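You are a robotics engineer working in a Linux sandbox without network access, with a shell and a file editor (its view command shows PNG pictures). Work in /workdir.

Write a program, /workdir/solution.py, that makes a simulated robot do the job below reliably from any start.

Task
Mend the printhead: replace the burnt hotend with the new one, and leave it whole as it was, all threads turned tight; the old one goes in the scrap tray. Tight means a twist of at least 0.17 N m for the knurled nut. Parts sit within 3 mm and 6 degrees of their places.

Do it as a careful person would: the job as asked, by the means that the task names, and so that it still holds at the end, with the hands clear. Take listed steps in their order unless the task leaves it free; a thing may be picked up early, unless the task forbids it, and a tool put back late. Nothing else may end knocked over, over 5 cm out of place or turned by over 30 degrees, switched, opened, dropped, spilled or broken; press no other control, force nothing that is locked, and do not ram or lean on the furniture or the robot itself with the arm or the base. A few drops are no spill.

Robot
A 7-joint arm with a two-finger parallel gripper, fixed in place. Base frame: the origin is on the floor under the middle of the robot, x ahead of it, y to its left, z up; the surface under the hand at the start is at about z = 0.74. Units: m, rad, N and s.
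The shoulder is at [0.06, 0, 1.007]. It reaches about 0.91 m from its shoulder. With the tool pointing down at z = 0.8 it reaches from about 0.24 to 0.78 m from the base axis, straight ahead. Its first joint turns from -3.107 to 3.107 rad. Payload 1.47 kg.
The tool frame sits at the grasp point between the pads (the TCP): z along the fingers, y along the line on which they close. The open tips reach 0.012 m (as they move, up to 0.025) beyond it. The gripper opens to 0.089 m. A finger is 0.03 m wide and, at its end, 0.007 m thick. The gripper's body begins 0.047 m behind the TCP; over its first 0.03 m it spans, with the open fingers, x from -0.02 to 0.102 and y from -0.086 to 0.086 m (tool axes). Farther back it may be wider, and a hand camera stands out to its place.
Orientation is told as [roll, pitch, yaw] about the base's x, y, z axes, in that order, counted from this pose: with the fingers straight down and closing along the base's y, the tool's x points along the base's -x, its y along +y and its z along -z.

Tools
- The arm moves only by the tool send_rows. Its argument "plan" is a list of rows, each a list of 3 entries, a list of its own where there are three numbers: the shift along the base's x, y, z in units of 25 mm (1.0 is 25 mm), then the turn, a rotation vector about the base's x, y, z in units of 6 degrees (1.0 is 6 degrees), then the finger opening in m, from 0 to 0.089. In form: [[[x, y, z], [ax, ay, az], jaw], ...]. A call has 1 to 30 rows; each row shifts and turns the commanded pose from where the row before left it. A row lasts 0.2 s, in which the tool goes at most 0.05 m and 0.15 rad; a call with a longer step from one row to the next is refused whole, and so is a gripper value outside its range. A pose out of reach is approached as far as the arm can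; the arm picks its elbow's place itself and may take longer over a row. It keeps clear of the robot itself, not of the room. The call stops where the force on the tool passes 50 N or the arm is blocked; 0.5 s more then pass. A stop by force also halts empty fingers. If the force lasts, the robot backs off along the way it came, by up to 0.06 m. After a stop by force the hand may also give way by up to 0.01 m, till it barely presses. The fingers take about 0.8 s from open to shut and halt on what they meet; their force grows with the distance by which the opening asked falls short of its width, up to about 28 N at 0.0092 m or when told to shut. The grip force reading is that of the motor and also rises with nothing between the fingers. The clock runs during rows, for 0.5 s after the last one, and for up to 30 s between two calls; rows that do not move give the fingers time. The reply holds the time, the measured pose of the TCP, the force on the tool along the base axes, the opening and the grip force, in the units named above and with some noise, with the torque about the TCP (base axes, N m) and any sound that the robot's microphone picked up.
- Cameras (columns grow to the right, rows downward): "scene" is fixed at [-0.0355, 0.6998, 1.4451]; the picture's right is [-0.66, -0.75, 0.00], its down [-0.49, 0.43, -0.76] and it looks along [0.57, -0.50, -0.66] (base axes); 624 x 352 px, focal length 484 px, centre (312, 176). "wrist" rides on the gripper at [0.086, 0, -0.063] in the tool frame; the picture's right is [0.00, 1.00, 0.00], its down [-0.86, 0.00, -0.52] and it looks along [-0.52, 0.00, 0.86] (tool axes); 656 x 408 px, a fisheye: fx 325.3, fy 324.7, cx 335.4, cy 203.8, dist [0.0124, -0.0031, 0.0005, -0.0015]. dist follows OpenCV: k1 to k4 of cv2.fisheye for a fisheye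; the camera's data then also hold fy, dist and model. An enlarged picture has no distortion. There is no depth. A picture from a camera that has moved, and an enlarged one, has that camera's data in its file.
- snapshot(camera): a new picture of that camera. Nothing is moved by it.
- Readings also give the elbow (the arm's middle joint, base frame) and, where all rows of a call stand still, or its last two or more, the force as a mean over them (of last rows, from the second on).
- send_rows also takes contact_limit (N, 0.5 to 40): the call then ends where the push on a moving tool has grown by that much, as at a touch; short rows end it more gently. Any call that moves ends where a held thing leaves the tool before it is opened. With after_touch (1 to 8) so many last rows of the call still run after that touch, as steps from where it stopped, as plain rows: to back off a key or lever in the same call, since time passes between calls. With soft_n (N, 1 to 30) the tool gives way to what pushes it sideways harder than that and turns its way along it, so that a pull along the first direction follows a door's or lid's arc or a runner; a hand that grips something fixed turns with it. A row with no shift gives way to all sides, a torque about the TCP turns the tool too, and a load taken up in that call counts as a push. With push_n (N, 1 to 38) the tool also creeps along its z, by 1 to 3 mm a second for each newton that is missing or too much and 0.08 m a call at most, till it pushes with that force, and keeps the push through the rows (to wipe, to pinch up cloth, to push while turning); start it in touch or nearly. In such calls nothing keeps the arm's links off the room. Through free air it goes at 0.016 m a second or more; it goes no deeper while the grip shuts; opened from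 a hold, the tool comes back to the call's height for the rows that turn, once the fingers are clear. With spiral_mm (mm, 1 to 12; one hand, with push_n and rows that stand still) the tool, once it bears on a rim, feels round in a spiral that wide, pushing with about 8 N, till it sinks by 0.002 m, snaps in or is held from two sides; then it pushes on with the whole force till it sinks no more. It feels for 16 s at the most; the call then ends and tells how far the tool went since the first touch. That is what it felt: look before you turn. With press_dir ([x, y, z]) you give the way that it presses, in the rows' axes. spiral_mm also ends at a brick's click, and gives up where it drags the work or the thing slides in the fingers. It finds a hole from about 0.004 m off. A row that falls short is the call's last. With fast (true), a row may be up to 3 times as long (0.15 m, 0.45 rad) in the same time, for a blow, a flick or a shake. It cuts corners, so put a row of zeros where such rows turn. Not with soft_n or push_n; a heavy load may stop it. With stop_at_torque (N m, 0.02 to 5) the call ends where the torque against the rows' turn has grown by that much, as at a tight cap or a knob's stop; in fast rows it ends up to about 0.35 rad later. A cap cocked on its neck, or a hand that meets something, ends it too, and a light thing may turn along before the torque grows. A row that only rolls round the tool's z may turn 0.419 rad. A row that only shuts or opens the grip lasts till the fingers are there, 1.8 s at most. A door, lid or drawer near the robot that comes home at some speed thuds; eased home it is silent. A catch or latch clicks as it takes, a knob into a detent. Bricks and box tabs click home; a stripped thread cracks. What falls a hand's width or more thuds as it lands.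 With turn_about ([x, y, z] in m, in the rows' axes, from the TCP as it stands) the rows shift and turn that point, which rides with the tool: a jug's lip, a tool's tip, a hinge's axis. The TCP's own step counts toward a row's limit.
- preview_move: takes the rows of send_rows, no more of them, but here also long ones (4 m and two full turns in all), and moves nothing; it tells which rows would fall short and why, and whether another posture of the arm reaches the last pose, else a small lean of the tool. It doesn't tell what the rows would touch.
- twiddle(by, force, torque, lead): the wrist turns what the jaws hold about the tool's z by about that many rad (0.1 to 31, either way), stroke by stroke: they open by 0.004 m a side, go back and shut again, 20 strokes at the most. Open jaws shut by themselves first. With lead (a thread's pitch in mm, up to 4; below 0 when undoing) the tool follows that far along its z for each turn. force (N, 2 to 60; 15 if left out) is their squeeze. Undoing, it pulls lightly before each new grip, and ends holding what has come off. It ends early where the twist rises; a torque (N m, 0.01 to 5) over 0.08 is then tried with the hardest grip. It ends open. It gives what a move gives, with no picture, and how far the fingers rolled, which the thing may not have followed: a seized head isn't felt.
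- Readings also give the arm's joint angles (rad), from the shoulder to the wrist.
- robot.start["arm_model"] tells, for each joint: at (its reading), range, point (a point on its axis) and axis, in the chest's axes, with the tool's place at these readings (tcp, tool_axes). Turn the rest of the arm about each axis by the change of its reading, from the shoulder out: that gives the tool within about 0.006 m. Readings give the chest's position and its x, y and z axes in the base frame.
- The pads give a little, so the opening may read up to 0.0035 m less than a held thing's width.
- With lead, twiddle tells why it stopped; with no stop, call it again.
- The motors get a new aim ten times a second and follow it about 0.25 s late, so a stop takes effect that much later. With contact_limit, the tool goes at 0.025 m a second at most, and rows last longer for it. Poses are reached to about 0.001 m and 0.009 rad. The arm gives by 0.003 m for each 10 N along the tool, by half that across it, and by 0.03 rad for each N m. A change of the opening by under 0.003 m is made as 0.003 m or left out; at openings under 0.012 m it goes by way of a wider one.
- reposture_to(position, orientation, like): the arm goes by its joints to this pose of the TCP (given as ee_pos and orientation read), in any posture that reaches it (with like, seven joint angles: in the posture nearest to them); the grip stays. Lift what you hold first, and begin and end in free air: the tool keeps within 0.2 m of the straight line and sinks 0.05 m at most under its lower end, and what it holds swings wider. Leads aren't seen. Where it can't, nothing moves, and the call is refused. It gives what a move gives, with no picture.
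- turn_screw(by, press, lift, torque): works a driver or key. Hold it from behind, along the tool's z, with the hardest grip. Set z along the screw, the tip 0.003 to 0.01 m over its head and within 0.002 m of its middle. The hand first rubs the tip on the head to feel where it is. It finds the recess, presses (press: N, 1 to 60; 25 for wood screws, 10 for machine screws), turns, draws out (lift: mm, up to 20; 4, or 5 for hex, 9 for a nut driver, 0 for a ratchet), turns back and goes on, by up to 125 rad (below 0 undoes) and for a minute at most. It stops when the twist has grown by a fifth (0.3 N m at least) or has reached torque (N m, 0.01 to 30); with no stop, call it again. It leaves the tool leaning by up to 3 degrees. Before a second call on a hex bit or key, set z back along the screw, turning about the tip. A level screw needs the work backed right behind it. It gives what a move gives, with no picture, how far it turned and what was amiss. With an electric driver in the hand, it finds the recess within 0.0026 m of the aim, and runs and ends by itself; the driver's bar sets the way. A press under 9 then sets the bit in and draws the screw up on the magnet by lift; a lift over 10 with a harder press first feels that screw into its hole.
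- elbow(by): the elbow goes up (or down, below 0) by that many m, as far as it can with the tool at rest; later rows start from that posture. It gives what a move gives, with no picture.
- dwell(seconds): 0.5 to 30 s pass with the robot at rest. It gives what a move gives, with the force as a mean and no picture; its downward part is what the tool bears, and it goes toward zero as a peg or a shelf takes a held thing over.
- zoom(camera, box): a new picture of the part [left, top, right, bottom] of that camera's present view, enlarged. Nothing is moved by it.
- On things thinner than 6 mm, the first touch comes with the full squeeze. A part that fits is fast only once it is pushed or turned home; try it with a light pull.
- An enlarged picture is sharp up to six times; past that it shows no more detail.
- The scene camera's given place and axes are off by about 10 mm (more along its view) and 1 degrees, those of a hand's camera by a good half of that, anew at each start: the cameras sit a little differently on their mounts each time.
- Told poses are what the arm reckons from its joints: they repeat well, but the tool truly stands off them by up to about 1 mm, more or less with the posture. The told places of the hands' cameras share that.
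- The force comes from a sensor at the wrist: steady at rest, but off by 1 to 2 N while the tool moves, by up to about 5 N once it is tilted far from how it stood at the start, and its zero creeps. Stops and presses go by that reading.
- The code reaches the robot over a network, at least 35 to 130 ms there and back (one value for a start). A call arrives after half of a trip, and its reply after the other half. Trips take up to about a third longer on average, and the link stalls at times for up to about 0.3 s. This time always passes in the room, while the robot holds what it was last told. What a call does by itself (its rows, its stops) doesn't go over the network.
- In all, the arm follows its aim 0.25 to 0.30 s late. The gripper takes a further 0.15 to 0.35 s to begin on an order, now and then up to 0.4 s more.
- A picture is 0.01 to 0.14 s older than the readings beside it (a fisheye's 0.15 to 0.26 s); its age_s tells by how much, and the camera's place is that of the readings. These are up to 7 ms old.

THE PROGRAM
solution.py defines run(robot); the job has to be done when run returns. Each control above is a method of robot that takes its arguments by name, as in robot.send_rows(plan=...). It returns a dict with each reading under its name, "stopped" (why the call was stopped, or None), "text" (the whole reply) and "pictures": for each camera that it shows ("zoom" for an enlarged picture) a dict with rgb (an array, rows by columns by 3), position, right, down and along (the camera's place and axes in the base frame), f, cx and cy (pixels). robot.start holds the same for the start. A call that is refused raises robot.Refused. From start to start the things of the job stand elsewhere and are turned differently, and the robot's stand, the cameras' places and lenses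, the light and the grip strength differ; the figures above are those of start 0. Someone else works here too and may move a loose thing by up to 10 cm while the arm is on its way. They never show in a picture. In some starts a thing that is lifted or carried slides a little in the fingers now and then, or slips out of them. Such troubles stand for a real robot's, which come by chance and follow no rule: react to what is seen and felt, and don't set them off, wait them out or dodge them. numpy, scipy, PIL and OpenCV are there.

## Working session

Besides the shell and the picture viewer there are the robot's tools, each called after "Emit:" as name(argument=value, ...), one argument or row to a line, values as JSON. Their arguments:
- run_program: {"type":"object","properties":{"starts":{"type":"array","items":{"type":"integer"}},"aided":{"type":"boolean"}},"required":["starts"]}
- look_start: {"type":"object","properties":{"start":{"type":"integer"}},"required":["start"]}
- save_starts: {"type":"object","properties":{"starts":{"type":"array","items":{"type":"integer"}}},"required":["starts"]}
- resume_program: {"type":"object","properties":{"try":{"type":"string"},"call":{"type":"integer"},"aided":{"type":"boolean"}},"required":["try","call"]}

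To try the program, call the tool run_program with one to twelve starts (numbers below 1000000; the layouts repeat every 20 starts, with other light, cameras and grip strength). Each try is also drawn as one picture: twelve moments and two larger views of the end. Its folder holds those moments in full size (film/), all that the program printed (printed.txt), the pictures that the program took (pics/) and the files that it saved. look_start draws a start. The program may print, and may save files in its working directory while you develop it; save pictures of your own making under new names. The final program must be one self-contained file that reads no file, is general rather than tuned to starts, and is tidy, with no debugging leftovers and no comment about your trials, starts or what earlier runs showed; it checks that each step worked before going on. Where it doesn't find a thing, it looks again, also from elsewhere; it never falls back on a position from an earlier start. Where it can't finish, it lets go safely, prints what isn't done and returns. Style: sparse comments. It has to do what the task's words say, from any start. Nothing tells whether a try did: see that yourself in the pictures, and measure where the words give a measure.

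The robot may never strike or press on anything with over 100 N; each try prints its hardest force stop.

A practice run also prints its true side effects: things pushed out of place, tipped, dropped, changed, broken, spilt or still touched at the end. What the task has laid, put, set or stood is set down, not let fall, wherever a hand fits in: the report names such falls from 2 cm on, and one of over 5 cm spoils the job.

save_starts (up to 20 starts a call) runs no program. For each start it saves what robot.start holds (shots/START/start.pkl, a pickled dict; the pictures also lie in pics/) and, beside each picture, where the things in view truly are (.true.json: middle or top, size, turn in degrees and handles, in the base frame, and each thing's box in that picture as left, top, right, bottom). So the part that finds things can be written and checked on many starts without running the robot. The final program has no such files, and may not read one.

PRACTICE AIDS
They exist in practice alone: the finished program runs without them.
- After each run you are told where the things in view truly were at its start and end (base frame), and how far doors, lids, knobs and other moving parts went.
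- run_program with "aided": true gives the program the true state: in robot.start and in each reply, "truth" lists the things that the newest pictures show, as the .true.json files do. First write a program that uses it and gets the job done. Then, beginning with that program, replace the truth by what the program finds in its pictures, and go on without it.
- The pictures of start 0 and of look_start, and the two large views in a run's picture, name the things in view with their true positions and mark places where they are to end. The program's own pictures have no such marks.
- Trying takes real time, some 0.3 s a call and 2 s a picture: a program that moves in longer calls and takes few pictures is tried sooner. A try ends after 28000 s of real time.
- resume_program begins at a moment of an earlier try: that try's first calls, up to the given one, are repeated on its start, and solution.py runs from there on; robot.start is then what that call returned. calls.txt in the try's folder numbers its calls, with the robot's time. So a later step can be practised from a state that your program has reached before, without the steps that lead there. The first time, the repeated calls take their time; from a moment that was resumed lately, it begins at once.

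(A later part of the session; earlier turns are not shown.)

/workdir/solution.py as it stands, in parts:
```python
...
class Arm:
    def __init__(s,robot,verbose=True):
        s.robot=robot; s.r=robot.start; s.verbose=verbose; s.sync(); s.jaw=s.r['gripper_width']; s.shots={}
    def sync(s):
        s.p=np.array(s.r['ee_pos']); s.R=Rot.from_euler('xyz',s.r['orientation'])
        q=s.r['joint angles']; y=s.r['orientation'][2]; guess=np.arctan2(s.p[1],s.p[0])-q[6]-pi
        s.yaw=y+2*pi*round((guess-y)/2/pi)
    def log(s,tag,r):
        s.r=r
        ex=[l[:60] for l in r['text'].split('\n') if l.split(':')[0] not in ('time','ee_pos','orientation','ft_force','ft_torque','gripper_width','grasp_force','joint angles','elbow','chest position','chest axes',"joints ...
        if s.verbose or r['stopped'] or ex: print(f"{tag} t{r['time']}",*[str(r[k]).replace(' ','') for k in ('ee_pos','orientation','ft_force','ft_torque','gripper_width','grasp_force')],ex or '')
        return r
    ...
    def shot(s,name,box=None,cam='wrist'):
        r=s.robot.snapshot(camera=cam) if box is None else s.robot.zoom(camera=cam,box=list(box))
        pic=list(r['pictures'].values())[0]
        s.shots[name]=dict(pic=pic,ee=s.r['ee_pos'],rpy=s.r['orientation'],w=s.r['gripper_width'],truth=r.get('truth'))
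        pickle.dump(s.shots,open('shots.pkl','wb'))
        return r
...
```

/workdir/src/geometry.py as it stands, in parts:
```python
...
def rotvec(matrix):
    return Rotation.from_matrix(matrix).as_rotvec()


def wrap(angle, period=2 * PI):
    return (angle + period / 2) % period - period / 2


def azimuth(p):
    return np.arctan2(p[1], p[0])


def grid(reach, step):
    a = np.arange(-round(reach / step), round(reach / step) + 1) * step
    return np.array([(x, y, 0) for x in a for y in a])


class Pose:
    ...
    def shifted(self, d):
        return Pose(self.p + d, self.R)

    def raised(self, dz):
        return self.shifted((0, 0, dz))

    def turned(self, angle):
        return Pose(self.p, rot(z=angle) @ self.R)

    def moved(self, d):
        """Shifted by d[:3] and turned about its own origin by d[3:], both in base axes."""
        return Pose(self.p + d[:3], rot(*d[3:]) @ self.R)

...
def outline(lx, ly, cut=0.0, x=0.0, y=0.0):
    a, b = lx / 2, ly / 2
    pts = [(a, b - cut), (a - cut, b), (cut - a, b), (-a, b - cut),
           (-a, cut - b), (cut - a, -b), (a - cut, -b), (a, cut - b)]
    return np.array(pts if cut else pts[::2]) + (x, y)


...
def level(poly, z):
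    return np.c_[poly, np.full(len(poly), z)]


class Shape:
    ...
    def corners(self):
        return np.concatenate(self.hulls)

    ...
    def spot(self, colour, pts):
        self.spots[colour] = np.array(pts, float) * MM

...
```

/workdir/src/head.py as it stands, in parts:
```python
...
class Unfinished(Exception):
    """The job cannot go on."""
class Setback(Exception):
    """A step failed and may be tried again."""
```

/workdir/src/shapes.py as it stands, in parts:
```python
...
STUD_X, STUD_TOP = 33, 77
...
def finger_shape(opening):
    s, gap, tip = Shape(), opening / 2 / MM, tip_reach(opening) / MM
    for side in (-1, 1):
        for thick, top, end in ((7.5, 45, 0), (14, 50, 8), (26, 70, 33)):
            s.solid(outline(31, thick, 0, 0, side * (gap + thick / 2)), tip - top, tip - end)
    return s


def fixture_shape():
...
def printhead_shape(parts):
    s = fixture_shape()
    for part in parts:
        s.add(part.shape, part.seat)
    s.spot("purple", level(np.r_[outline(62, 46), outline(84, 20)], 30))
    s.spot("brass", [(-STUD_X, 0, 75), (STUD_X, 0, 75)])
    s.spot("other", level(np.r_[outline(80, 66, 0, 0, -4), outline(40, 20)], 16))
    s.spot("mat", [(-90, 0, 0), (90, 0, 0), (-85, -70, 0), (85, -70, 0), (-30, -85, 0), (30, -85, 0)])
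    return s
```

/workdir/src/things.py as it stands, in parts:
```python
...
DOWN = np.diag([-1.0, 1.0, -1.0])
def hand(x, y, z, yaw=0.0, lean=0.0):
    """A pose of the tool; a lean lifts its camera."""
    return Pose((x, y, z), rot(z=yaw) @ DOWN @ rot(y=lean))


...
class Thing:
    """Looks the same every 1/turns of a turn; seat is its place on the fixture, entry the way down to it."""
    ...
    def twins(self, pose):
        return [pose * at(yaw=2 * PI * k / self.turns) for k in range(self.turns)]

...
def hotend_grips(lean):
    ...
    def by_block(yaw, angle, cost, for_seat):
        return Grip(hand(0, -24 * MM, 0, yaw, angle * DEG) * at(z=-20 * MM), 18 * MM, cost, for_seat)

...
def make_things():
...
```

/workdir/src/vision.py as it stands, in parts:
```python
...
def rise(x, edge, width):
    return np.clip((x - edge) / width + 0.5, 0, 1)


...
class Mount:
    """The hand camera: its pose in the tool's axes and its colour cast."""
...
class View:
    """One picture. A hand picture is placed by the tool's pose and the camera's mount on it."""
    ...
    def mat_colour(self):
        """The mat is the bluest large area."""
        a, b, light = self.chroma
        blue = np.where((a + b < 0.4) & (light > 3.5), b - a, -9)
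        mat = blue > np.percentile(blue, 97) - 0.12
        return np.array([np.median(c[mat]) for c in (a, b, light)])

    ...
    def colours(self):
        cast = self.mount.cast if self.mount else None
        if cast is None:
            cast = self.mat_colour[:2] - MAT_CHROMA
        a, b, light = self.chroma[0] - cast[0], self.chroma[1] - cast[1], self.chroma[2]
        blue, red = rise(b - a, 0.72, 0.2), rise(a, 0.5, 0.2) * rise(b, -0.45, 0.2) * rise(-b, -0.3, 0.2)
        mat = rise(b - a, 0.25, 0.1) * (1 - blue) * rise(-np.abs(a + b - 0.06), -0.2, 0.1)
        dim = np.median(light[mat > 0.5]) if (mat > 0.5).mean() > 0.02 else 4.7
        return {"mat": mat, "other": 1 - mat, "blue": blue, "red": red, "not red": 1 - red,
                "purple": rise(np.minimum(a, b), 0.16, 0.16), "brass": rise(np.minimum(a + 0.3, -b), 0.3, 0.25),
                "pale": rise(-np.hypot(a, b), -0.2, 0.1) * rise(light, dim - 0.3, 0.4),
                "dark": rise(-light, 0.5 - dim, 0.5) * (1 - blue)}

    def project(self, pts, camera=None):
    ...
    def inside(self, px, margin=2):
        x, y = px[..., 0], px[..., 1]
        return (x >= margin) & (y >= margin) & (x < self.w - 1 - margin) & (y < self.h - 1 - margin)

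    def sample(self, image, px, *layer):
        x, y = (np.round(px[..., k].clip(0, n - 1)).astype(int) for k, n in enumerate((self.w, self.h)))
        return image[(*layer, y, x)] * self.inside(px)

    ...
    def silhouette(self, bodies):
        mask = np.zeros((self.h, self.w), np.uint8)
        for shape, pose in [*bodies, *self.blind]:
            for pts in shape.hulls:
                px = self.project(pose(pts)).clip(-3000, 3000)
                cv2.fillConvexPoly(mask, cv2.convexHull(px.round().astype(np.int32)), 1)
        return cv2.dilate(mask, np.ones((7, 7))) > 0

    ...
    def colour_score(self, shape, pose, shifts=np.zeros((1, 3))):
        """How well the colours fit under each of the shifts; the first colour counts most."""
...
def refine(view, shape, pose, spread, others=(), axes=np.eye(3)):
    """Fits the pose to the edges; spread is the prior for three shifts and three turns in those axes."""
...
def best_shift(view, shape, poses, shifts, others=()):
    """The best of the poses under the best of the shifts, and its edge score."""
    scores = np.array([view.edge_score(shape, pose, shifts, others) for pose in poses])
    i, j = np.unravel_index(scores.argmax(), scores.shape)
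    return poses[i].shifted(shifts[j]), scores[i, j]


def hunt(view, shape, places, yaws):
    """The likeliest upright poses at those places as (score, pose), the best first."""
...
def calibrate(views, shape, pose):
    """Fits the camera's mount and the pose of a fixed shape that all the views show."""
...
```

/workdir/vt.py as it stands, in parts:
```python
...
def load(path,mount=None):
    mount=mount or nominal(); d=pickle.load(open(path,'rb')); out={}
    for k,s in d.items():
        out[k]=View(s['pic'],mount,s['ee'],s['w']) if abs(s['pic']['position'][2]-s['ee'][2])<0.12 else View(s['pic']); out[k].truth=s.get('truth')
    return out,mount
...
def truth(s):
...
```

```bash
cd /workdir && sed -i 's/at(z=-20 \* MM), 18/at(z=-21 * MM), 18/' src/things.py && cat > src/bench.py <<'E'
# The bench

CELL = 2 * MM
LEAFLET_SLOPE, LEAFLET_TOP, CLUTTER_TOP = 2.8, 0.275, 0.012


def patch(x0, x1, y0, y1, z, step):
    xs, ys = (np.linspace(a, b, int((b - a) / step) + 2) for a, b in ((x0, x1), (y0, y1)))
    return np.array([(x, y, z) for x in xs for y in ys])


@lru_cache(maxsize=None)
def finger_points(opening):
    """The undersides of the fingers, in the tool's axes."""
    boxes = [(pts.min(0), pts.max(0)) for pts in finger_shape(opening).hulls]
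    return np.concatenate([patch(a[0], b[0], a[1], b[1], b[2], 3.5 * MM) for a, b in boxes])


@lru_cache(maxsize=None)
def body_points(opening):
    """The undersides of the gripper's body and its camera, in the tool's axes."""
    half = opening / 2 + 0.042
    return np.r_[patch(-0.02, 0.02, -half, half, -0.047, 5 * MM), patch(0.02, 0.102, -0.025, 0.025, -0.047, 5 * MM),
                 patch(-0.07, 0.07, -0.05, 0.05, -0.077, 10 * MM)]


def box_points(shape):
    a, b = shape.corners.min(0), shape.corners.max(0)
    return np.concatenate([patch(a[0], b[0], a[1], b[1], z, 5 * MM) for z in (a[2], b[2])])


def grow(cells, by):
    return cv2.dilate(cells, cv2.getStructuringElement(cv2.MORPH_ELLIPSE, (2 * round(by / CELL) + 1,) * 2))


class Bench:
    """Where the mat is bare and how high everything else stands, on cells in the fixture's axes."""

    def __init__(self, frame, views, bodies):
        self.frame = frame * at(-0.46, -0.3)
        v, u = np.mgrid[0:0.64:CELL, 0:0.92:CELL]
        self.cells = self.frame(np.stack([u, v, 0 * u], -1))
        mat = sum(view.sample(view.colours["mat"], view.project(self.cells)) > 0.5 for view in views) > 0
        known = grow(self.relief(bodies), 6 * MM) > 0
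        labels, _ = ndimage.label(ndimage.binary_opening(mat, iterations=2) | known)
        region = np.isin(labels, labels[known])
        self.bare = mat & region
        self.clutter = ndimage.binary_fill_holes(region) & ~region
        # Whatever lies behind the mat is taken for the leaflet, which leans back.
        seen = region.any(0)
        foot = np.interp(u[0], u[0, seen], (v * region).max(0)[seen])
        self.leaflet = ((v - ndimage.grey_closing(foot, 45)) * LEAFLET_SLOPE).clip(0, LEAFLET_TOP)

    def index(self, pts):
        return np.round(self.frame.inv(pts)[..., :2] / CELL).astype(np.int32)

    def read(self, cells, pts):
        ij = self.index(pts)
        return cells[ij[..., 1].clip(0, cells.shape[0] - 1), ij[..., 0].clip(0, cells.shape[1] - 1)]

    def relief(self, bodies):
        tops = np.zeros(self.cells.shape[:2], np.float32)
        hulls = [pose(pts) for shape, pose in bodies for pts in shape.hulls]
        for pts in sorted(hulls, key=lambda pts: pts[:, 2].max()):
            cv2.fillConvexPoly(tops, cv2.convexHull(self.index(pts)), float(pts[:, 2].max() - TABLE))
        return tops

    def heights(self, bodies):
        tops = np.maximum(self.relief(bodies), np.maximum(self.leaflet, self.clutter * CLUTTER_TOP))
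        return tops.astype(np.float32) + TABLE

    def headroom(self, heights, pts):
        return (pts[:, 2] - self.read(heights, pts)).min()

    def room(self, bodies):
        """Each cell's distance from anything that is not bare mat."""
        return ndimage.distance_transform_edt(self.bare & (self.relief(bodies) == 0)) * CELL

    def update(self, view, bodies):
        """Takes in what a new picture shows of the mat."""
        px = view.project(self.cells)
        shown = view.inside(px, 6) & ~view.sample(view.silhouette(bodies), px)
        mat = view.sample(view.colours["mat"], px) > 0.5
        taken = ndimage.binary_opening(shown & ~mat, iterations=2) & self.bare
        freed = shown & mat & (self.clutter | ndimage.binary_fill_holes(self.bare))
        self.bare = self.bare & ~taken | freed
        self.clutter = (self.clutter | taken) & ~freed
E
cat > src/arm.py <<'E'
# The arm

WRIST_RANGE = 2.75
ARM_LENGTH, HAND_LENGTH, WRIST_OFFSET = 0.649, 0.247, 0.076


def heading(tool):
    return Pose(R=tool.R @ DOWN).yaw


def wrist_angle(tool):
    """About where the last joint stands when the elbow is up."""
    return wrap(azimuth(tool.p) - heading(tool) - PI)


class Arm:
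    """Keeps the commanded pose (aim) and the last readings."""

    def __init__(self, robot):
        self.robot, self.now = robot, robot.start
        self.aim, self.jaw = self.pose, min(0.089, self.width)
        self.mount = Mount(robot.start["pictures"]["wrist"], self.pose)
        self.lens = View(robot.start["pictures"]["wrist"])
        self.shoulder = np.array(robot.start["chest position"]) + robot.start["arm_model"]["point"][1]

    @property
    def pose(self):
        return Pose(self.now["ee_pos"], Rotation.from_euler("xyz", self.now["orientation"]).as_matrix() @ DOWN)

    @property
    def width(self):
        return self.now["gripper_width"]

    @property
    def stopped(self):
        return self.now["stopped"] or ""

    def reaches(self, tool):
        d = self.shoulder - tool((0, 0, -HAND_LENGTH))
        along = d @ tool.R[:, 2]
        stretch = np.hypot(np.sqrt(d @ d - along ** 2) - WRIST_OFFSET, along)
        return 0.2 < stretch < ARM_LENGTH - 0.012 and abs(wrist_angle(tool)) < WRIST_RANGE

    def call(self, name, **args):
        """Runs one of the robot's own motions."""
        self.now = getattr(self.robot, name)(**args)
        self.aim = self.pose

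    def line(self, goal, step):
        """Poses from the aim to the goal, turning the way that the last joint allows."""
        turn = wrap(heading(goal) - heading(self.aim))
        wrist = self.now["joint angles"][6] + wrap(azimuth(goal.p) - azimuth(self.aim.p)) - turn
        if abs(wrist) > PI and abs(turn) > 0.2:
            turn += 2 * PI * np.sign(wrist)
        shift, lean = goal.p - self.aim.p, rotvec(rot(z=-turn) @ goal.R @ self.aim.R.T)
        n = int(max(np.linalg.norm(shift) / step, (abs(turn) + np.linalg.norm(lean)) / 0.14)) + 1
        return [Pose(self.aim.p + shift * k, rot(z=turn * k) @ rot(*lean * k) @ self.aim.R)
                for k in np.arange(1, n + 1) / n]

    def follow(self, poses, hold=0, **limits):
        """True if the tool went all the way."""
        poses = poses + poses[-1:] * hold
        for k in range(0, len(poses), 30):
            part = poses[k:k + 30]
            steps = [a.to(b) for a, b in zip([self.aim] + part, part)]
            plan = [[(d[:3] / 0.025).tolist(), (d[3:] / (6 * DEG)).tolist(), float(self.jaw)] for d in steps]
            self.now = self.robot.send_rows(plan=plan, **limits)
            if self.stopped or "out of reach" in self.now["text"]:
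                self.aim = self.pose
                return False
            self.aim = part[-1]
        return True

    def move(self, goal, step=0.02, hold=0, **limits):
        return self.follow(self.line(goal, step), hold, **limits)

    def lift(self, dz, step=0.01, **limits):
        return self.move(self.aim.raised(dz), step, **limits)

    def set_jaw(self, opening):
        self.jaw = opening
        self.follow([self.aim])

    def settle(self, goal):
        """Shifts the aim until the measured pose is level with the goal."""
        for gain in (0.8, 0.6, 0.6, 0.5, 0.5):
            miss = self.pose.to(goal)
            if np.hypot(*miss[:2]) < 0.25 * MM and abs(miss[2]) < MM and np.linalg.norm(miss[3:]) < 0.008:
                break
            self.move(self.aim.moved(miss * gain))

    def view(self, reply):
        return View(next(iter(reply["pictures"].values())), self.mount, self.now["ee_pos"], self.width)

    def snapshot(self):
        return self.view(self.robot.snapshot(camera="wrist"))

    def zoom(self, point, radius):
        camera, lens = self.pose * self.mount.pose, self.lens
        half = np.clip(lens.pic["f"] * radius / np.linalg.norm(point - camera.p), 40, lens.h / 2 - 1)
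        x, y = lens.project(point, camera).clip(half, (lens.w - half, lens.h - half))
        box = [int(v) for v in (x - half, y - half, x + half, y + half)]
        return self.view(self.robot.zoom(camera="wrist", box=box))
E
cat > src/job.py <<'E'
# The job

LYING = (3 * MM, 3 * MM, 0.2 * MM, 0.003, 0.003, 0.08)
IN_HAND = (4 * MM, 0.6 * MM, 3 * MM, 0.005, 0.06, 0.01)
HOVER = 35 * MM


class Job:
    def __init__(self, robot):
        self.robot, self.arm = robot, Arm(robot)
        self.nuts, self.cover, self.fan, self.clamp, self.burnt, self.new, self.tray = make_things()
        self.fixture = Thing("fixture", fixture_shape(), 1)
        self.things = [self.fixture, *self.nuts, self.cover, self.fan, self.clamp, self.burnt, self.new, self.tray]
        self.bench = self.held = self.grip = self.in_hand = None

    def bodies(self, *but):
        return [(t.shape, t.pose) for t in self.things if t.pose and t is not self.held and t not in but]

    def seat(self, thing):
        return self.fixture.pose * thing.seat

    def over(self, x, y, z, yaw):
        return self.fixture.pose * hand(x, y, z, yaw * DEG)

    # Moving

    def fits(self, tool, opening, heights):
        """Whether the hand can stand there with that opening."""
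        opening = round(opening, 3)
        return (self.arm.reaches(tool) and self.bench.headroom(heights, tool(finger_points(opening))) > 0.5 * MM
                and self.bench.headroom(heights, tool(body_points(opening))) > 4 * MM)

    def travel(self, goal, opening=None):
        """Up, across and down to the goal, as low as the things on the way allow."""
        arm = self.arm
        widths = {round(w, 3) for w in (arm.width, opening or arm.width)}
        points = [f(w) for w in widths for f in (finger_points, body_points)]
        if self.held:
            points.append(self.in_hand(box_points(self.held.shape)))
        points, heights = np.concatenate(points), grow(self.bench.heights(self.bodies()), 6 * MM)
        way = [arm.aim] + arm.line(Pose((*goal.p[:2], arm.aim.p[2]), goal.R), 0.015)
        need = np.array([tool.p[2] - self.bench.headroom(heights, tool(points)) + 8 * MM for tool in way])
        need[[0, -1]] = np.maximum(need[[0, -1]], (arm.aim.p[2], goal.p[2]))
        k = np.arange(len(way))
        need = (need - 0.012 * (np.abs(k[:, None] - k) - 1).clip(0)).max(1)
        went = need[0] < arm.aim.p[2] + MM or arm.lift(need[0] - arm.aim.p[2])
        arm.jaw = opening or arm.jaw
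        went = went and arm.follow([tool.raised(z - tool.p[2]) for tool, z in zip(way, need)][1:], hold=1)
        if went and arm.aim.p[2] > goal.p[2] + MM:
            went = arm.move(goal, 0.01, hold=1, contact_limit=8)
        self.check_hold()
        if not went:
            raise Setback(f"the arm was stopped on its way: {arm.stopped or 'out of reach'}")

    # Finding

    def find_printhead(self):
        shape = printhead_shape([*self.nuts, self.cover, self.clamp])
        places = grid(0.85, 6 * MM) + (0, 0, TABLE)
        places = places[np.abs(np.hypot(places[:, 0], places[:, 1]) - 0.55) < 0.3]

        def candidates(view):
            found = hunt(view, shape, places, np.arange(24) * 15 * DEG)[:1]
            # Of its two like sides, the nozzle's is the one toward the robot.
            return [(score, pose if pose.R[:, 1] @ pose.p > 0 else pose.turned(PI)) for score, pose in found]

        def lookouts():
            seen = [c for pic in self.robot.start["pictures"].values() for c in candidates(View(pic))]
            for _, pose in sorted(seen, key=lambda c: -c[0]):
                yield pose * hand(-0.02, -0.07, 0.29)
            for angle in np.array((30, 60, 0, -30, -60, 90)) * DEG:
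                yield at(yaw=angle) * hand(0.42, 0, TABLE + 0.33, -PI / 2)

        for tool in lookouts():
            try:
                self.swing_to(tool)
            except self.robot.Refused:
                continue
            for score, pose in candidates(self.arm.snapshot()):
                if score > 0.12:
                    self.fixture.pose = pose
                    return shape
        raise Unfinished("the printhead was not found")

    def swing_to(self, tool):
        """Goes to a high pose with the elbow up, which leaves the wrist free to turn."""
        arm = self.arm
        if arm.aim.p[2] < TABLE + 0.32:
            arm.lift(TABLE + 0.32 - arm.aim.p[2], 0.03)
        arm.call("reposture_to", position=tool.p.tolist(), orientation=[0, 0, float(heading(tool))],
                 like=[float(azimuth(tool.p)), 0, 0, 1.9, 0, 1.4, float(wrist_angle(tool))])
        arm.move(tool, hold=1)

    def get_bearings(self):
        """Finds the fixture, the hand camera's true place, the tray, the new hotend and the free mat."""
        arm, shape = self.arm, self.find_printhead()
        surveys = []
        for x, yaw in ((0.08, 0), (-0.08, -180)):
            arm.move(self.over(x, -0.04, 0.27, yaw), 0.03, hold=2)
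            surveys.append(arm.snapshot())
        arm.mount.cast = np.mean([view.mat_colour[:2] for view in surveys], 0) - MAT_CHROMA
        self.bench = Bench(self.fixture.pose, surveys, [(shape, self.fixture.pose)])
        views = []
        for x, y, yaw in ((0, 0, -180), (0, -0.02, -90), (0.03, -0.04, 0), (-0.02, 0.01, 0)):
            self.travel(self.over(x, y, 0.14, yaw))
            views.append(arm.zoom(self.fixture.pose((0, 0, 0.03)), 0.1))
        self.fixture.pose = self.fit_mount(views, shape, self.fixture.pose)
        for part in (*self.nuts, self.cover, self.fan, self.clamp, self.burnt):
            part.pose = self.seat(part)
        for thing in (self.tray, self.new):
            thing.pose = next(iter(self.guesses(thing, surveys)), None)
        self.bench = Bench(self.fixture.pose, surveys, self.bodies())

    def fit_mount(self, views, shape, rough):
        mount, fits = self.arm.mount, []
        for guess in (rough, rough.turned(PI)):
            mount.pose = mount.told
            poses = [guess.turned(a * DEG) for a in (-4, -2, 0, 2, 4)]
            seen = [best_shift(view, shape, poses, grid(24 * MM, MM))[0] for view in views]
            # Each view places the fixture off by the mount's error, which turns with the tool.
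            A = np.concatenate([np.c_[np.eye(2), -view.tool.R[:2, :2]] for view in views])
            x = np.linalg.lstsq(A, np.concatenate([pose.p[:2] for pose in seen]), rcond=None)[0]
            mount.pose = mount.told.shifted((*x[2:], 0))
            pose = at(*x[:2], TABLE, guess.yaw + np.median([wrap(s.yaw - guess.yaw) for s in seen]))
            pose = calibrate(views, shape, pose)
            fits.append((np.mean([view.support(shape, pose) for view in views]), pose, mount.pose))
        support, pose, mount.pose = max(fits, key=lambda fit: fit[0])
        if support < 0.6:
            raise Unfinished("the printhead could not be made out from close by")
        return at(*pose.p[:2], TABLE, pose.yaw)

    def guesses(self, thing, views):
        """Where the pictures suggest that the thing lies, the likeliest first."""
        cells = self.bench.cells[::2, ::2].reshape(-1, 3)
        below = self.bench.read(self.bench.relief(self.bodies(thing)), cells)
        places = (cells + np.outer(below + thing.lie, (0, 0, 1)))[below < 0.02]
        for other in self.things:
            if other is not thing and other.pose and other.name == thing.name:
                places = places[np.linalg.norm((places - other.pose.p)[:, :2], axis=1) > 0.02]
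        found = sorted((f for view in views for f in hunt(view, thing.shape, places, thing.yaws)), key=lambda f: -f[0])
        poses = []
        for score, pose in found:
            if score > 0.05 and all(np.linalg.norm(pose.p - p.p) > 0.015 for p in poses):
                poses.append(pose)
        if thing.pose:
            poses = [min(thing.twins(pose), key=lambda p: abs(wrap(p.yaw - thing.pose.yaw))) for pose in poses]
        return poses[:3]

    def sight(self, thing, guess, reach=10 * MM):
        """The thing's pose from a close picture, or None if it is not about there."""
        shape, others = thing.shape, self.bodies(thing)
        view = self.arm.zoom(guess(shape.middle), max(0.07, shape.radius + 0.025))
        turns = (0,) if thing in self.nuts else np.arange(-9, 10, 3) * DEG
        pose, _ = best_shift(view, shape, [guess.turned(a) for a in turns], grid(reach, 0.8 * MM), others)
        pose = refine(view, shape, pose, LYING, others)
        if view.support(shape, pose, others) > 0.42:
            return at(*pose.p[:2], guess.p[2], pose.yaw)
        return None

    def best_grip(self, thing, pose):
        heights = self.bench.heights(self.bodies(thing))
        grips = sorted(thing.grips, key=lambda g: g.cost)
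        return next((g for g in grips if self.fits(pose * g.pose, g.opening, heights)), None)

    def inspect(self, thing, guess):
        """Goes over the guessed place and looks. True if the thing is there."""
        grip = self.best_grip(thing, guess)
        if grip:
            self.travel((guess * grip.pose).raised(HOVER), grip.opening)
        else:
            self.travel(self.lookout(guess.p, 0.13))
        pose = self.sight(thing, guess)
        thing.pose = pose or thing.pose
        return pose is not None

    def lookout(self, point, height, turn=0.0):
        """A pose from which the hand camera shows that point."""
        for back in np.arange(0, 0.3, 0.02):
            tool = at(*point[:2], 0, azimuth(point)) * hand(-back, 0, TABLE + height, turn - PI / 2)
            if self.arm.reaches(tool):
                break
        return tool.raised(max(0, 0.02 - self.bench.headroom(self.bench.leaflet + TABLE, tool(body_points(0.089)))))

    def locate(self, thing):
        """Leaves the hand over the thing, its pose fresh. Looks further afield if it has gone."""
        if thing.pose and self.inspect(thing, thing.pose):
            return
        tools = [self.lookout(thing.pose.p, 0.22)] if thing.pose else []
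        tools += [self.over(x, y, 0.27, yaw) for x, y, yaw in ((0.08, -0.04, 0), (-0.08, -0.04, -180),
                                                               (0, -0.1, -90), (0.12, -0.1, -150), (-0.12, -0.1, -30))]
        for tool in filter(self.arm.reaches, tools):
            self.travel(tool, 0.089)
            view = self.arm.snapshot()
            for guess in self.guesses(thing, [view]):
                if self.inspect(thing, guess):
                    self.bench.update(view, self.bodies())
                    return
        raise Unfinished(f"the {thing.name} was not found")

    # Taking hold

    def approach(self, thing):
        """Brings the open fingers round the thing."""
        arm = self.arm
        self.locate(thing)
        grip = self.best_grip(thing, thing.pose)
        if not grip:
            raise Setback(f"the fingers have no room at the {thing.name}")
        goal = thing.pose * grip.pose
        if np.abs(arm.aim.to(goal)[3:]).max() > 0.2 or abs(arm.jaw - grip.opening) > MM:
            self.travel(goal.raised(HOVER), grip.opening)
        arm.move(goal.raised(HOVER - 8 * MM))
        if not arm.move(goal, 5 * MM, hold=1, contact_limit=6):
            raise Setback(f"the fingers met something at the {thing.name}")
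        pose = self.sight(thing, thing.pose, 4 * MM)
        if not pose or np.linalg.norm(pose.p - thing.pose.p) > 2.5 * MM:
            raise Setback(f"the {thing.name} has moved")
        thing.pose, self.grip = pose, grip
        arm.settle(pose * grip.pose)

    def pick(self, thing):
        self.approach(thing)
        self.arm.set_jaw(0)
        if abs(self.arm.width - self.grip.width) > 3 * MM:
            self.arm.set_jaw(self.grip.opening)
            raise Setback(f"the {thing.name} was not gripped well")
        self.held, self.in_hand = thing, self.grip.pose.inv
        self.arm.lift(6 * MM, 2 * MM)
        self.check_hold()

    def check_hold(self):
        thing = self.held
        if thing and ("left the tool" in self.arm.stopped or self.arm.width < self.grip.width - 4 * MM):
            self.held, last = None, self.arm.pose * self.in_hand
            thing.pose = at(*last.p[:2], TABLE + thing.lie, last.yaw)
            raise Setback(f"the {thing.name} slipped out of the fingers")

    def regard(self):
        """Measures how the held thing sits in the fingers."""
        shape, guess = self.held.shape, self.arm.pose * self.in_hand
        view = self.arm.zoom(guess(shape.middle), max(0.06, shape.radius + 0.015))
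        tool, pivot = view.tool, at(z=18 * MM)
        poses = [tool * pivot * Pose(R=rot(y=a * DEG)) * pivot.inv * self.in_hand for a in range(-12, 13, 3)]
        pose, _ = best_shift(view, shape, poses, grid(7 * MM, 0.7 * MM)[:, (0, 2, 1)] @ tool.R.T, self.bodies())
        pose = refine(view, shape, pose, IN_HAND, self.bodies(), tool.R)
        if view.support(shape, pose, self.bodies()) > 0.42:
            self.in_hand = tool.inv * pose
            return True
        return False

    # Putting down

    def touch_down(self, goal, beyond, force=2.5):
        """Lowers the held thing till it bears on something; tells how far above the goal that was."""
        arm = self.arm
        arm.lift(goal.p[2] - beyond - arm.pose.p[2], MM, contact_limit=force)
        self.check_hold()
        return arm.pose.p[2] - goal.p[2]

    def let_go(self, pose):
        self.arm.set_jaw(self.grip.opening)
        self.held.pose, self.held = pose, None
        self.arm.lift(HOVER, hold=1)

    def lay(self, target):
        goal = target * self.in_hand.inv
        self.arm.move(goal.raised(5 * MM), 4 * MM, contact_limit=5)
        self.check_hold()
        if self.touch_down(goal, 8 * MM) > 4 * MM:
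            raise Setback(f"something is in the way of the {self.held.name}")
        self.let_go(target)

    def free_place(self):
        """A pose on the bare mat at which the held thing can be left and taken up again."""
        thing, bench, home = self.held, self.bench, self.fixture.pose
        hands = [(finger_shape(round(t.grips[0].opening, 3)), t.pose * t.grips[0].pose)
                 for t in self.things if t.grips and t.pose and t is not thing]
        room, heights = bench.room(self.bodies() + hands), bench.heights(self.bodies())
        cells = bench.cells[::4, ::4][room[::4, ::4] > 0.02]
        fingers = self.in_hand.inv(finger_points(round(self.grip.opening, 3)))
        footprint = np.r_[box_points(thing.shape)[::3], fingers[::7]]
        options = []
        for turn in np.array((0, 180, 90, -90, 45, -45, 135, -135)) * DEG:
            pose = at(z=thing.lie, yaw=home.yaw + turn)
            gaps = bench.read(room, cells[:, None] + pose(footprint)).min(1)
            costs = np.linalg.norm(cells - home.p, axis=1) + 10 * (0.02 - gaps).clip(0) + 0.1 * (turn != 0)
            options += [(costs[k], pose.shifted(cells[k])) for k in np.argsort(costs)[:300] if gaps[k] > 3 * MM]
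        for _, pose in sorted(options, key=lambda o: o[0]):
            if self.fits(pose * self.in_hand.inv, self.grip.opening, heights) and any(
                    g.for_seat and self.fits(pose * g.pose, g.opening, heights) for g in thing.grips):
                return pose
        raise Unfinished(f"there is no room for the {thing.name}")

    def park(self):
        thing = self.held
        for _ in range(4):
            target = self.free_place()
            self.travel((target * self.in_hand.inv).raised(0.03))
            self.regard()
            self.bench.update(self.arm.snapshot(), self.bodies() + [(thing.shape, self.arm.pose * self.in_hand)])
            if self.bench.read(self.bench.room(self.bodies()), target(box_points(thing.shape))).min() > 0:
                return self.lay(target)
        raise Setback(f"no bare place was found for the {thing.name}")

    def scrap(self):
        """Lays the held hotend in the tray, as near to its middle as the arm reaches."""
        tray, thing = self.tray, self.held
        self.locate(tray)
        heights = self.bench.heights(self.bodies())
        options = [(np.linalg.norm(shift) + 0.003 * abs(wrist_angle(pose * self.in_hand.inv)), pose)
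                   for shift in grid(0.02, 0.01) for yaw in np.arange(12) * 30 * DEG
                   for pose in [tray.pose * at(*shift[:2], 4 * MM + thing.lie, yaw)]]
        walls = grow(heights, 6 * MM)
        for _, target in sorted(options, key=lambda o: o[0]):
            goal = target * self.in_hand.inv
            if self.bench.headroom(walls, target(box_points(thing.shape))) > -MM and self.fits(
                    goal, self.grip.opening, walls - MM):
                self.travel(goal.raised(0.035))
                self.regard()
                seen = self.sight(tray, tray.pose)
                if not seen or np.linalg.norm(seen.p - tray.pose.p) > 6 * MM:
                    raise Setback("the scrap tray has moved")
                return self.lay(target)
        raise Unfinished("the scrap tray is out of reach")
E
cat > build.py <<'E'
import sys,os
MODS=['head','geometry','shapes','vision','things','bench','arm','job','main']
src='\n\n'.join(open(f'/workdir/src/{n}.py').read().rstrip()+'\n' for n in MODS if os.path.exists(f'/workdir/src/{n}.py'))
for f in sys.argv[1:]: src+='\n\n'+open(f).read()
open('/workdir/solution.py','w').write(src)
compile(src,'solution.py','exec')
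E
cat > dev.py <<'E'
# ---- dev hooks
import pickle, time, traceback, os
np.set_printoptions(precision=4, suppress=True, linewidth=200)
LOG = []
def log(*a):
    with open('log.txt', 'a') as f: print(*a, file=f)
class Spy:
    def __init__(s, robot, n=0): s.r = robot; s.start = robot.start; s.Refused = robot.Refused; s.n = n; s.truth = {}
    def __getattr__(s, name):
        f = getattr(s.r, name)
        def g(**kw):
            try: r = f(**kw)
            except s.r.Refused as e:
                log('REFUSED', name, str(e)[:200]); raise
            s.n += 1
            for t in r.get('truth') or []:
                if 'centre' in t: s.truth[t['name']] = t
            s.last_truth = r.get('truth') or getattr(s, 'last_truth', None)
            if 'ee_pos' in r:
                ex = [l[:110] for l in r['text'].split('\n') if l.split(':')[0] not in ('time','ee_pos','orientation','ft_force','ft_torque','gripper_width','grasp_force','joint angles','elbow','chest position','chest axes',"joints allow a turn about the tool's z of",'mean force')]
                a = {k: v for k, v in kw.items() if k != 'plan'}
                if 'plan' in kw: a['n'] = len(kw['plan']); a['d'] = (np.sum([p[0] for p in kw['plan']], 0) * 25).round(1).tolist()
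                log(f"  {s.n} {name if name != 'send_rows' else ''} {a} t{r['time']}", *[str(r[k]).replace(' ', '') for k in ('ee_pos', 'orientation', 'ft_force', 'gripper_width')], 'j7', r['joint angles'][6], ex or '')
            return r
        return g
def mm(p): return (np.array(p) * 1e3).round(1).tolist()
def show(p): return None if p is None else f"{mm(p.p)} yaw {p.yaw / DEG:.1f} tilt {p.tilt / DEG:.1f}"
JOB = None
_support = View.support
def support(view, shape, pose, others=()):
    s = _support(view, shape, pose, others)
    name = next((t.name for t in JOB.things if t.shape is shape), 'head')
    log(f"    fit#{JOB.robot.n} {name}{' (held)' if JOB.held and JOB.held.shape is shape else ''} support {s:.2f} colour {view.colour_score(shape, pose)[0] if shape.spots else 0:.2f} {show(pose)}", 'fx', show(JOB.fixture.pose.inv * pose))
    pickle.dump(dict(n=JOB.robot.n, name=name, held=bool(JOB.held and JOB.held.shape is shape), pose=(pose.p, pose.R), tcp=view.tool.p, w=JOB.arm.width, s=s, told=(view.mount.told.p, view.mount.told.R), mount=(view.mount.pose.p, view.mount.pose.R), cast=view.mount.cast,
                     others=[(next(t.name for t in JOB.things if t.shape is sh), po.p, po.R) for sh, po in others]), open('fits.pkl', 'ab'))
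    return s
View.support = support
def _note(cls):
    def init(self, msg): Exception.__init__(self, msg); log('!!', cls.__name__, msg); print('!!', JOB.robot.n, msg)
    cls.__init__ = init
_note(Setback); _note(Unfinished)
def pk(p): return None if p is None else (p.p, p.R)
def up(p): return None if p is None else Pose(*p)
def save(job, tag):
    a = job.arm; b = job.bench
    st = dict(n=job.robot.n, told=pk(a.mount.told), mount=pk(a.mount.pose), cast=a.mount.cast, aim=pk(a.aim), jaw=a.jaw, lens=a.lens.pic, shoulder=a.shoulder, now={k: v for k, v in a.now.items() if k != 'pictures'},
              poses=[pk(t.pose) for t in job.things], seats=[pk(t.seat) for t in job.things], bench=(pk(b.frame), b.bare, b.clutter, b.leaflet.astype(np.float16)),
              held=job.held and job.things.index(job.held), in_hand=pk(job.in_hand), grip=job.held and job.held.grips.index(job.grip))
    pickle.dump(st, open(f'state_{tag}.pkl', 'wb')); log('== saved', tag, 'call', job.robot.n)
def restore(robot, path):
    global JOB
    st = pickle.load(open(path, 'rb')); spy = Spy(robot, st['n'])
    spy.start = dict(st['now'], pictures=dict(wrist=st['lens']), arm_model=dict(point=[0, np.zeros(3)]))
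    JOB = job = Job(spy); a = job.arm
    a.mount.told, a.mount.pose, a.mount.cast, a.aim, a.jaw, a.shoulder = up(st['told']), up(st['mount']), st['cast'], up(st['aim']), st['jaw'], st['shoulder']
    for t, p, q in zip(job.things, st['poses'], st['seats']): t.pose, t.seat = up(p), up(q)
    b = job.bench = Bench.__new__(Bench); b.frame = up(st['bench'][0]); b.bare, b.clutter, b.leaflet = st['bench'][1], st['bench'][2], st['bench'][3].astype(float)
    v, u = np.mgrid[0:0.64:CELL, 0:0.92:CELL]; b.cells = b.frame(np.stack([u, v, 0 * u], -1))
    if st['held']: job.held = job.things[st['held']]; job.grip = job.held.grips[st['grip']]
    job.in_hand = up(st['in_hand'])
    return job
def fresh(robot):
    global JOB
    JOB = Job(Spy(robot)); return JOB
def mapimg(job, name):
    b = job.bench; h = b.heights(job.bodies()) - TABLE
    im = np.dstack([b.bare * 160, (h * 3000).clip(0, 255), b.clutter * 255]).astype(np.uint8)[::-1]
    cv2.imwrite(name, im)
E
cat > e1.py <<'E'
def run(robot):
    job = fresh(robot); arm = job.arm
    job.get_bearings(); save(job, 'bearings'); mapimg(job, 'map.png')
    print('F', show(job.fixture.pose), 'mount', mm(arm.mount.pose.p), 'new', show(job.new.pose), 'tray', show(job.tray.pose))
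    job.approach(job.nuts[0]); save(job, 'nut')
    for by in (-1.0, -2.0, -2.6, -5.2):
        y0 = arm.now['joint angles'][6]
        arm.call('twiddle', by=by, force=20, torque=0.6, lead=-1.0)
        print(by, y0, arm.now['joint angles'][6], arm.now['time'], arm.now['text'].split('\n')[-3:])
E
python3 build.py dev.py e1.py
```

```text
(no output)
```

Emit:
run_program(
  starts=[0],
)

```text
start 0: the program ran to its end; ended at 147 s after 41 calls; force stops 0; side effects: none; picture: runs/009_start0/film.png
truly, at the start (base frame, m): new hotend middle [0.482, 0.379, 0.751], turned 98.0 degrees; purple clamp middle [0.465, 0.27, 0.774], turned -90.0 degrees; black fan middle [0.465, 0.27, 0.793], turned -90.0 degrees; grey fan cover middle [0.465, 0.27, 0.798], turned -90.0 degrees; knurled nut middle [0.465, 0.303, 0.813], turned -90.0 degrees; knurled nut middle [0.465, 0.237, 0.813], turned -90.0 degrees; burnt hotend middle [0.458, 0.27, 0.769], turned -90.0 degrees; scrap tray top [0.453, 0.48, 0.744], turned -84.0 degrees; leaflet middle [0.691, 0.235, 0.873], turned -88.0 degrees
truly, at the end (base frame, m): new hotend middle [0.482, 0.379, 0.751], turned 98.0 degrees; purple clamp middle [0.465, 0.27, 0.774], turned -90.0 degrees; black fan middle [0.465, 0.27, 0.793], turned -90.0 degrees; grey fan cover middle [0.465, 0.27, 0.798], turned -90.0 degrees; knurled nut middle [0.465, 0.303, 0.813], turned -89.0 degrees; knurled nut middle [0.465, 0.237, 0.815], turned 168.0 degrees; burnt hotend middle [0.458, 0.27, 0.769], turned -90.0 degrees; scrap tray top [0.453, 0.48, 0.744], turned -84.0 degrees; leaflet middle [0.691, 0.235, 0.873], turned -88.0 degrees; scrap tray middle [0.453, 0.48, 0.753], turned -84.0 degrees
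F [465.0, 270.0, 740.0] yaw -90.1 tilt 0.0 mount [92.7, -0.4, -64.7] new [483.5, 377.5, 751.0] yaw 100.0 tilt 0.0 tray [454.0, 476.5, 740.0] yaw 95.0 tilt 0.0
-1.0 -1.002 -1.983 66.7 ['chest axes: [[1.0, 0.0, 0.0], [0.0, 1.0, 0.0], [0.0, 0.0, 1.0]]', 'fingers rolled: -0.995', 'strokes: 1']
-2.0 -1.983 -1.857 93.8 ['chest axes: [[1.0, 0.0, 0.0], [0.0, 1.0, 0.0], [0.0, 0.0, 1.0]]', 'fingers rolled: -2.007', 'strokes: 3']
-2.6 -1.857 -2.323 112.9 ['chest axes: [[1.0, 0.0, 0.0], [0.0, 1.0, 0.0], [0.0, 0.0, 1.0]]', 'fingers rolled: -2.601', 'strokes: 2']
-5.2 -2.323 -1.255 146.5 ['chest axes: [[1.0, 0.0, 0.0], [0.0, 1.0, 0.0], [0.0, 0.0, 1.0]]', 'fingers rolled: -5.201', 'strokes: 3']
```

```bash
cd /workdir && cut -c1-250 runs/009_start0/log.txt; tail -3 runs/009_start0/calls.txt
```

```text
  1  {'n': 2, 'd': [0.0, 0.0, 37.4]} t2.9 [0.416,0.0913,1.0602] [0.0,-0.002,0.0] [0.1,0.0,0.4] 0.0887 j7 -2.429 
  2 reposture_to {'position': [0.386, 0.281, 1.03], 'orientation': [0, 0, -1.5707963267948968], 'like': [0.6292582512732384, 0, 0, 1.9, 0, 1.4, -0.9415380755216578]} t5.5 [0.3857,0.2813,1.0299] [-0.002,-0.005,-1.571] [0.1,0.1,0.1] 0.0887 j7 -0.85 
  3  {'n': 2, 'd': [0.3, -0.3, 0.1]} t6.5 [0.3865,0.2802,1.03] [0.005,0.004,-1.569] [0.1,-0.1,0.5] 0.0887 j7 -0.855 
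  5  {'n': 2, 'd': [0.0, 0.0, 30.0]} t8.7 [0.3862,0.2803,1.0602] [0.005,0.004,-1.569] [-0.1,-0.1,0.5] 0.0887 j7 -0.855 
  6 reposture_to {'position': [0.404, 0.28850000000000003, 1.03], 'orientation': [0, 0, -1.5707963267948968], 'like': [0.6201324036744934, 0, 0, 1.9, 0, 1.4, -0.9506639231204028]} t9.7 [0.4044,0.2886,1.0298] [-0.002,-0.003,-1.569] [0.3,0.1,0.5] 0.088
  7  {'n': 2, 'd': [-0.4, -0.1, 0.2]} t10.8 [0.4041,0.2885,1.0301] [0.0,-0.002,-1.569] [-0.1,0.2,0.4] 0.0887 j7 -0.869 
  9  {'n': 2, 'd': [0.0, 0.0, 30.0]} t13.0 [0.4038,0.2881,1.0602] [0.005,0.003,-1.569] [0.1,0.1,0.4] 0.0887 j7 -0.869 
  10 reposture_to {'position': [0.36373066958946426, 0.20999999999999996, 1.07], 'orientation': [0, 0, -1.0471975511965976], 'like': [0.5235987755982988, 0, 0, 1.9, 0, 1.4, -1.5707963267948966]} t14.5 [0.364,0.2101,1.0701] [0.002,0.002,-1.049] [0.1,0
  11  {'n': 2, 'd': [-0.3, -0.1, -0.1]} t15.6 [0.3634,0.2093,1.0697] [0.0,0.0,-1.042] [0.2,0.0,0.4] 0.0887 j7 -1.47 
  13 reposture_to {'position': [0.21000000000000008, 0.3637306695894642, 1.07], 'orientation': [0, 0, -0.5235987755982988], 'like': [1.0471975511965976, 0, 0, 1.9, 0, 1.4, -1.5707963267948966]} t18.8 [0.2115,0.3623,1.0701] [0.0,0.002,-0.524] [0.3,0.1
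  14  {'n': 2, 'd': [-1.5, 1.4, -0.1]} t20.7 [0.2082,0.365,1.0701] [-0.002,0.002,-0.524] [-0.1,0.3,0.3] 0.0887 j7 -1.459 
  16  {'n': 12, 'd': [221.0, -181.2, -60.0]} t25.0 [0.4293,0.184,1.0098] [0.003,-0.002,-1.569] [-0.2,0.1,0.2] 0.0887 j7 -1.068 
  18  {'n': 25, 'd': [0.0, 160.0, 0.0]} t30.8 [0.4293,0.3449,1.0097] [-0.002,-0.002,1.571] [-0.1,0.2,0.4] 0.0887 j7 2.328 
  20  {'n': 7, 'd': [40.0, -80.0, -60.0]} t33.1 [0.4697,0.2651,0.9496] [0.0,-0.002,1.571] [-0.1,0.1,0.4] 0.0887 j7 2.145 
  21  {'contact_limit': 8, 'n': 8, 'd': [0.0, 0.0, -70.0]} t36.7 [0.4697,0.265,0.8804] [-0.002,-0.002,1.571] [0.1,0.0,0.5] 0.0887 j7 2.147 
  23  {'n': 13, 'd': [-20.0, 0.0, 0.0]} t40.2 [0.4494,0.2658,0.8797] [-0.002,0.004,3.138] [0.0,-0.2,0.2] 0.0887 j7 0.611 
  25  {'n': 13, 'd': [-20.0, -30.0, 0.0]} t43.6 [0.4287,0.2348,0.8802] [0.0,-0.002,-1.574] [-0.1,0.1,0.5] 0.0887 j7 -0.997 
  27  {'n': 6, 'd': [50.0, 50.0, 0.0]} t45.6 [0.4791,0.2854,0.8797] [-0.002,-0.004,-1.574] [0.2,0.1,0.0] 0.0887 j7 -0.929 
    fit#28 head support 0.92 colour 0.19 [465.0, 270.0, 740.0] yaw -90.1 tilt 0.0 fx [-7.5, -6.0, 0.0] yaw -0.1 tilt 0.0
    fit#28 head support 0.87 colour 0.14 [465.0, 270.0, 740.0] yaw -90.1 tilt 0.0 fx [-7.5, -6.0, 0.0] yaw -0.1 tilt 0.0
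    fit#28 head support 0.91 colour 0.14 [465.0, 270.0, 740.0] yaw -90.1 tilt 0.0 fx [-7.5, -6.0, 0.0] yaw -0.1 tilt 0.0
    fit#28 head support 0.93 colour 0.25 [465.0, 270.0, 740.0] yaw -90.1 tilt 0.0 fx [-7.5, -6.0, 0.0] yaw -0.1 tilt 0.0
    fit#28 head support 0.75 colour 0.19 [465.1, 270.0, 740.0] yaw 89.8 tilt 0.0 fx [-7.5, -5.9, 0.0] yaw 179.8 tilt 0.0
    fit#28 head support 0.79 colour 0.14 [465.1, 270.0, 740.0] yaw 89.8 tilt 0.0 fx [-7.5, -5.9, 0.0] yaw 179.8 tilt 0.0
    fit#28 head support 0.76 colour 0.14 [465.1, 270.0, 740.0] yaw 89.8 tilt 0.0 fx [-7.5, -5.9, 0.0] yaw 179.8 tilt 0.0
    fit#28 head support 0.76 colour 0.25 [465.1, 270.0, 740.0] yaw 89.8 tilt 0.0 fx [-7.5, -5.9, 0.0] yaw 179.8 tilt 0.0
== saved bearings call 28
  29  {'n': 5, 'd': [-16.1, -45.5, -10.0]} t52.7 [0.4626,0.2393,0.8695] [0.002,-0.002,-1.574] [0.1,0.2,-0.1] 0.0352 j7 -1.009 
    fit#30 nut support 0.81 colour 0.71 [465.1, 236.9, 806.0] yaw -90.1 tilt 0.0 fx [33.0, 0.1, 66.0] yaw -0.0 tilt 0.0
  31  {'n': 1, 'd': [0.1, -0.0, -8.0]} t53.9 [0.4629,0.2398,0.8621] [0.002,-0.002,-1.574] [0.0,0.1,0.3] 0.0352 j7 -1.005 
  32  {'contact_limit': 6, 'n': 7, 'd': [0.0, 0.0, -27.0]} t55.9 [0.4625,0.2396,0.8351] [0.002,-0.002,-1.572] [0.1,0.1,0.1] 0.0352 j7 -0.995 
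    fit#33 nut support 0.86 colour 0.39 [465.1, 236.4, 806.0] yaw -90.1 tilt 0.0 fx [33.6, 0.1, 66.0] yaw -0.0 tilt 0.0
  34  {'n': 1, 'd': [2.0, -2.5, -0.1]} t57.1 [0.465,0.2377,0.8352] [0.002,-0.001,-1.574] [-0.1,0.2,0.2] 0.0352 j7 -1.0 
  35  {'n': 1, 'd': [0.0, -0.8, -0.1]} t58.0 [0.465,0.236,0.8351] [0.002,-0.001,-1.574] [0.0,0.2,0.2] 0.0352 j7 -1.004 
  36  {'n': 1, 'd': [0.0, 0.3, -0.1]} t58.8 [0.465,0.236,0.8351] [-0.006,0.003,-1.572] [0.0,0.2,0.1] 0.0352 j7 -1.016 
  37  {'n': 1, 'd': [0.0, 0.2, -0.0]} t59.9 [0.4649,0.2365,0.8341] [0.002,-0.002,-1.574] [0.0,0.1,0.3] 0.0352 j7 -1.002 
== saved nut call 37
  38 twiddle {'by': -1.0, 'force': 20, 'torque': 0.6, 'lead': -1.0} t66.7 [0.4654,0.2365,0.8345] [0.002,-0.002,-0.573] [0.0,0.1,0.4] 0.0381 j7 -1.983 ['fingers rolled: -0.995', 'strokes: 1']
  39 twiddle {'by': -2.0, 'force': 20, 'torque': 0.6, 'lead': -1.0} t93.8 [0.465,0.2373,0.8343] [-0.002,0.001,-0.693] [0.1,0.0,0.1] 0.0376 j7 -1.857 ['fingers rolled: -2.007', 'strokes: 3']
  40 twiddle {'by': -2.6, 'force': 20, 'torque': 0.6, 'lead': -1.0} t112.9 [0.4649,0.2372,0.8349] [-0.004,0.0,-0.2] [0.3,0.0,0.4] 0.0376 j7 -2.323 ['fingers rolled: -2.601', 'strokes: 2']
  41 twiddle {'by': -5.2, 'force': 20, 'torque': 0.6, 'lead': -1.0} t146.5 [0.4649,0.2371,0.8356] [0.003,-0.005,-1.283] [-0.1,0.1,0.3] 0.0376 j7 -1.255 ['fingers rolled: -5.201', 'strokes: 3']
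39 93.8 s twiddle
40 112.9 s twiddle
41 146.5 s twiddle
```

```bash
cd /workdir && python3 - <<'E'
import re
p='src/shapes.py'; s=open(p).read()
s=s.replace('''    s.spot("purple", level(np.r_[outline(62, 46), outline(84, 20)], 30))
    s.spot("brass", [(-STUD_X, 0, 75), (STUD_X, 0, 75)])
''','''    s.spot("vivid", level(np.r_[outline(62, 46), outline(84, 20)], 30).tolist()
           + [(x, y, 78) for x in (-STUD_X, STUD_X) for y in (-7, 7)])
''')
open(p,'w').write(s)
p='src/vision.py'; s=open(p).read()
s=s.replace('''        return {"mat": mat, "other": 1 - mat, "blue": blue, "red": red, "not red": 1 - red,
                "purple": rise(np.minimum(a, b), 0.16, 0.16), "brass": rise(np.minimum(a + 0.3, -b), 0.3, 0.25),
''','''        purple, brass = rise(np.minimum(a, b), 0.16, 0.16), rise(np.minimum(a + 0.3, -b), 0.3, 0.25)
        return {"mat": mat, "other": 1 - mat, "blue": blue, "red": red, "not red": 1 - red,
                "purple": purple, "brass": brass, "vivid": np.maximum(purple, brass),
''')
open(p,'w').write(s)
p='src/job.py'; s=open(p).read()
s=s.replace("hand(-0.02, -0.07, 0.29)","hand(-0.02, -0.12, 0.29)")
s=s.replace('''float(wrist_angle(tool))])
        arm.move(tool, hold=1)''','''float(wrist_angle(tool))])
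        arm.aim = tool
        arm.move(tool, hold=1)''')
s=s.replace('''        self.check_hold()
        if not went:''','''        if np.linalg.norm(arm.pose.p - arm.aim.p) > 1.5 * MM:
            arm.aim = arm.pose
        self.check_hold()
        if not went:''')
s+='''
    def put_in(self):
        """Lowers the held part into its seat; leaves it in the fingers."""
        arm, thing = self.arm, self.held
        heights = self.bench.heights(self.bodies())
        target = next((pose for pose in thing.twins(self.seat(thing))
                       if self.fits(pose * self.in_hand.inv, self.grip.opening, heights)), None)
        if not target:
            raise Setback(f"the {thing.name} cannot be put in as it is held")
        for attempt in range(3):
            self.travel((target * self.in_hand.inv).raised(thing.entry + 8 * MM))
            self.regard()
            goal = target * self.in_hand.inv
            arm.settle(goal.raised(thing.entry + 2 * MM))
            self.regard()
            gap = self.touch_down(goal, 2 * MM, 4)
            self.regard()
            print(thing.name, 'gap', round(gap / MM, 1), arm.now["ft_force"])
            if gap < 1.2 * MM:
                return target
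        raise Setback(f"the {thing.name} did not go in")

    # Threads

    def unscrew(self, nut):
        arm = self.arm
        self.approach(nut)
        for _ in range(8):
            arm.call("twiddle", by=-31, force=20, torque=0.6, lead=-1.0)
            if "come off" in arm.stopped:
                self.held, self.grip = nut, nut.grips[0]
                self.in_hand = self.grip.pose.inv
                return
            nut.pose = nut.pose.raised((arm.pose * self.grip.pose.inv).p[2] - nut.pose.p[2])
            if arm.stopped:
                break
        raise Setback("a nut did not come off")
'''
open(p,'w').write(s)
E
cat > e1.py <<'E'
def run(robot):
    job = fresh(robot); arm = job.arm
    job.get_bearings(); save(job, 'bearings'); mapimg(job, 'map.png')
    for nut in job.nuts:
        job.unscrew(nut); job.park()
    save(job, 'nuts')
    for t in (job.cover, job.fan, job.clamp):
        job.pick(t); job.park()
    save(job, 'open'); mapimg(job, 'map2.png')
    job.pick(job.burnt); job.scrap(); save(job, 'scrapped')
    for t in (job.new, job.clamp, job.fan, job.cover):
        job.pick(t); save(job, 'held' + t.name[:4]); job.let_go(job.put_in())
    save(job, 'closed')
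E
python3 build.py dev.py e1.py
```

```text
(no output)
```

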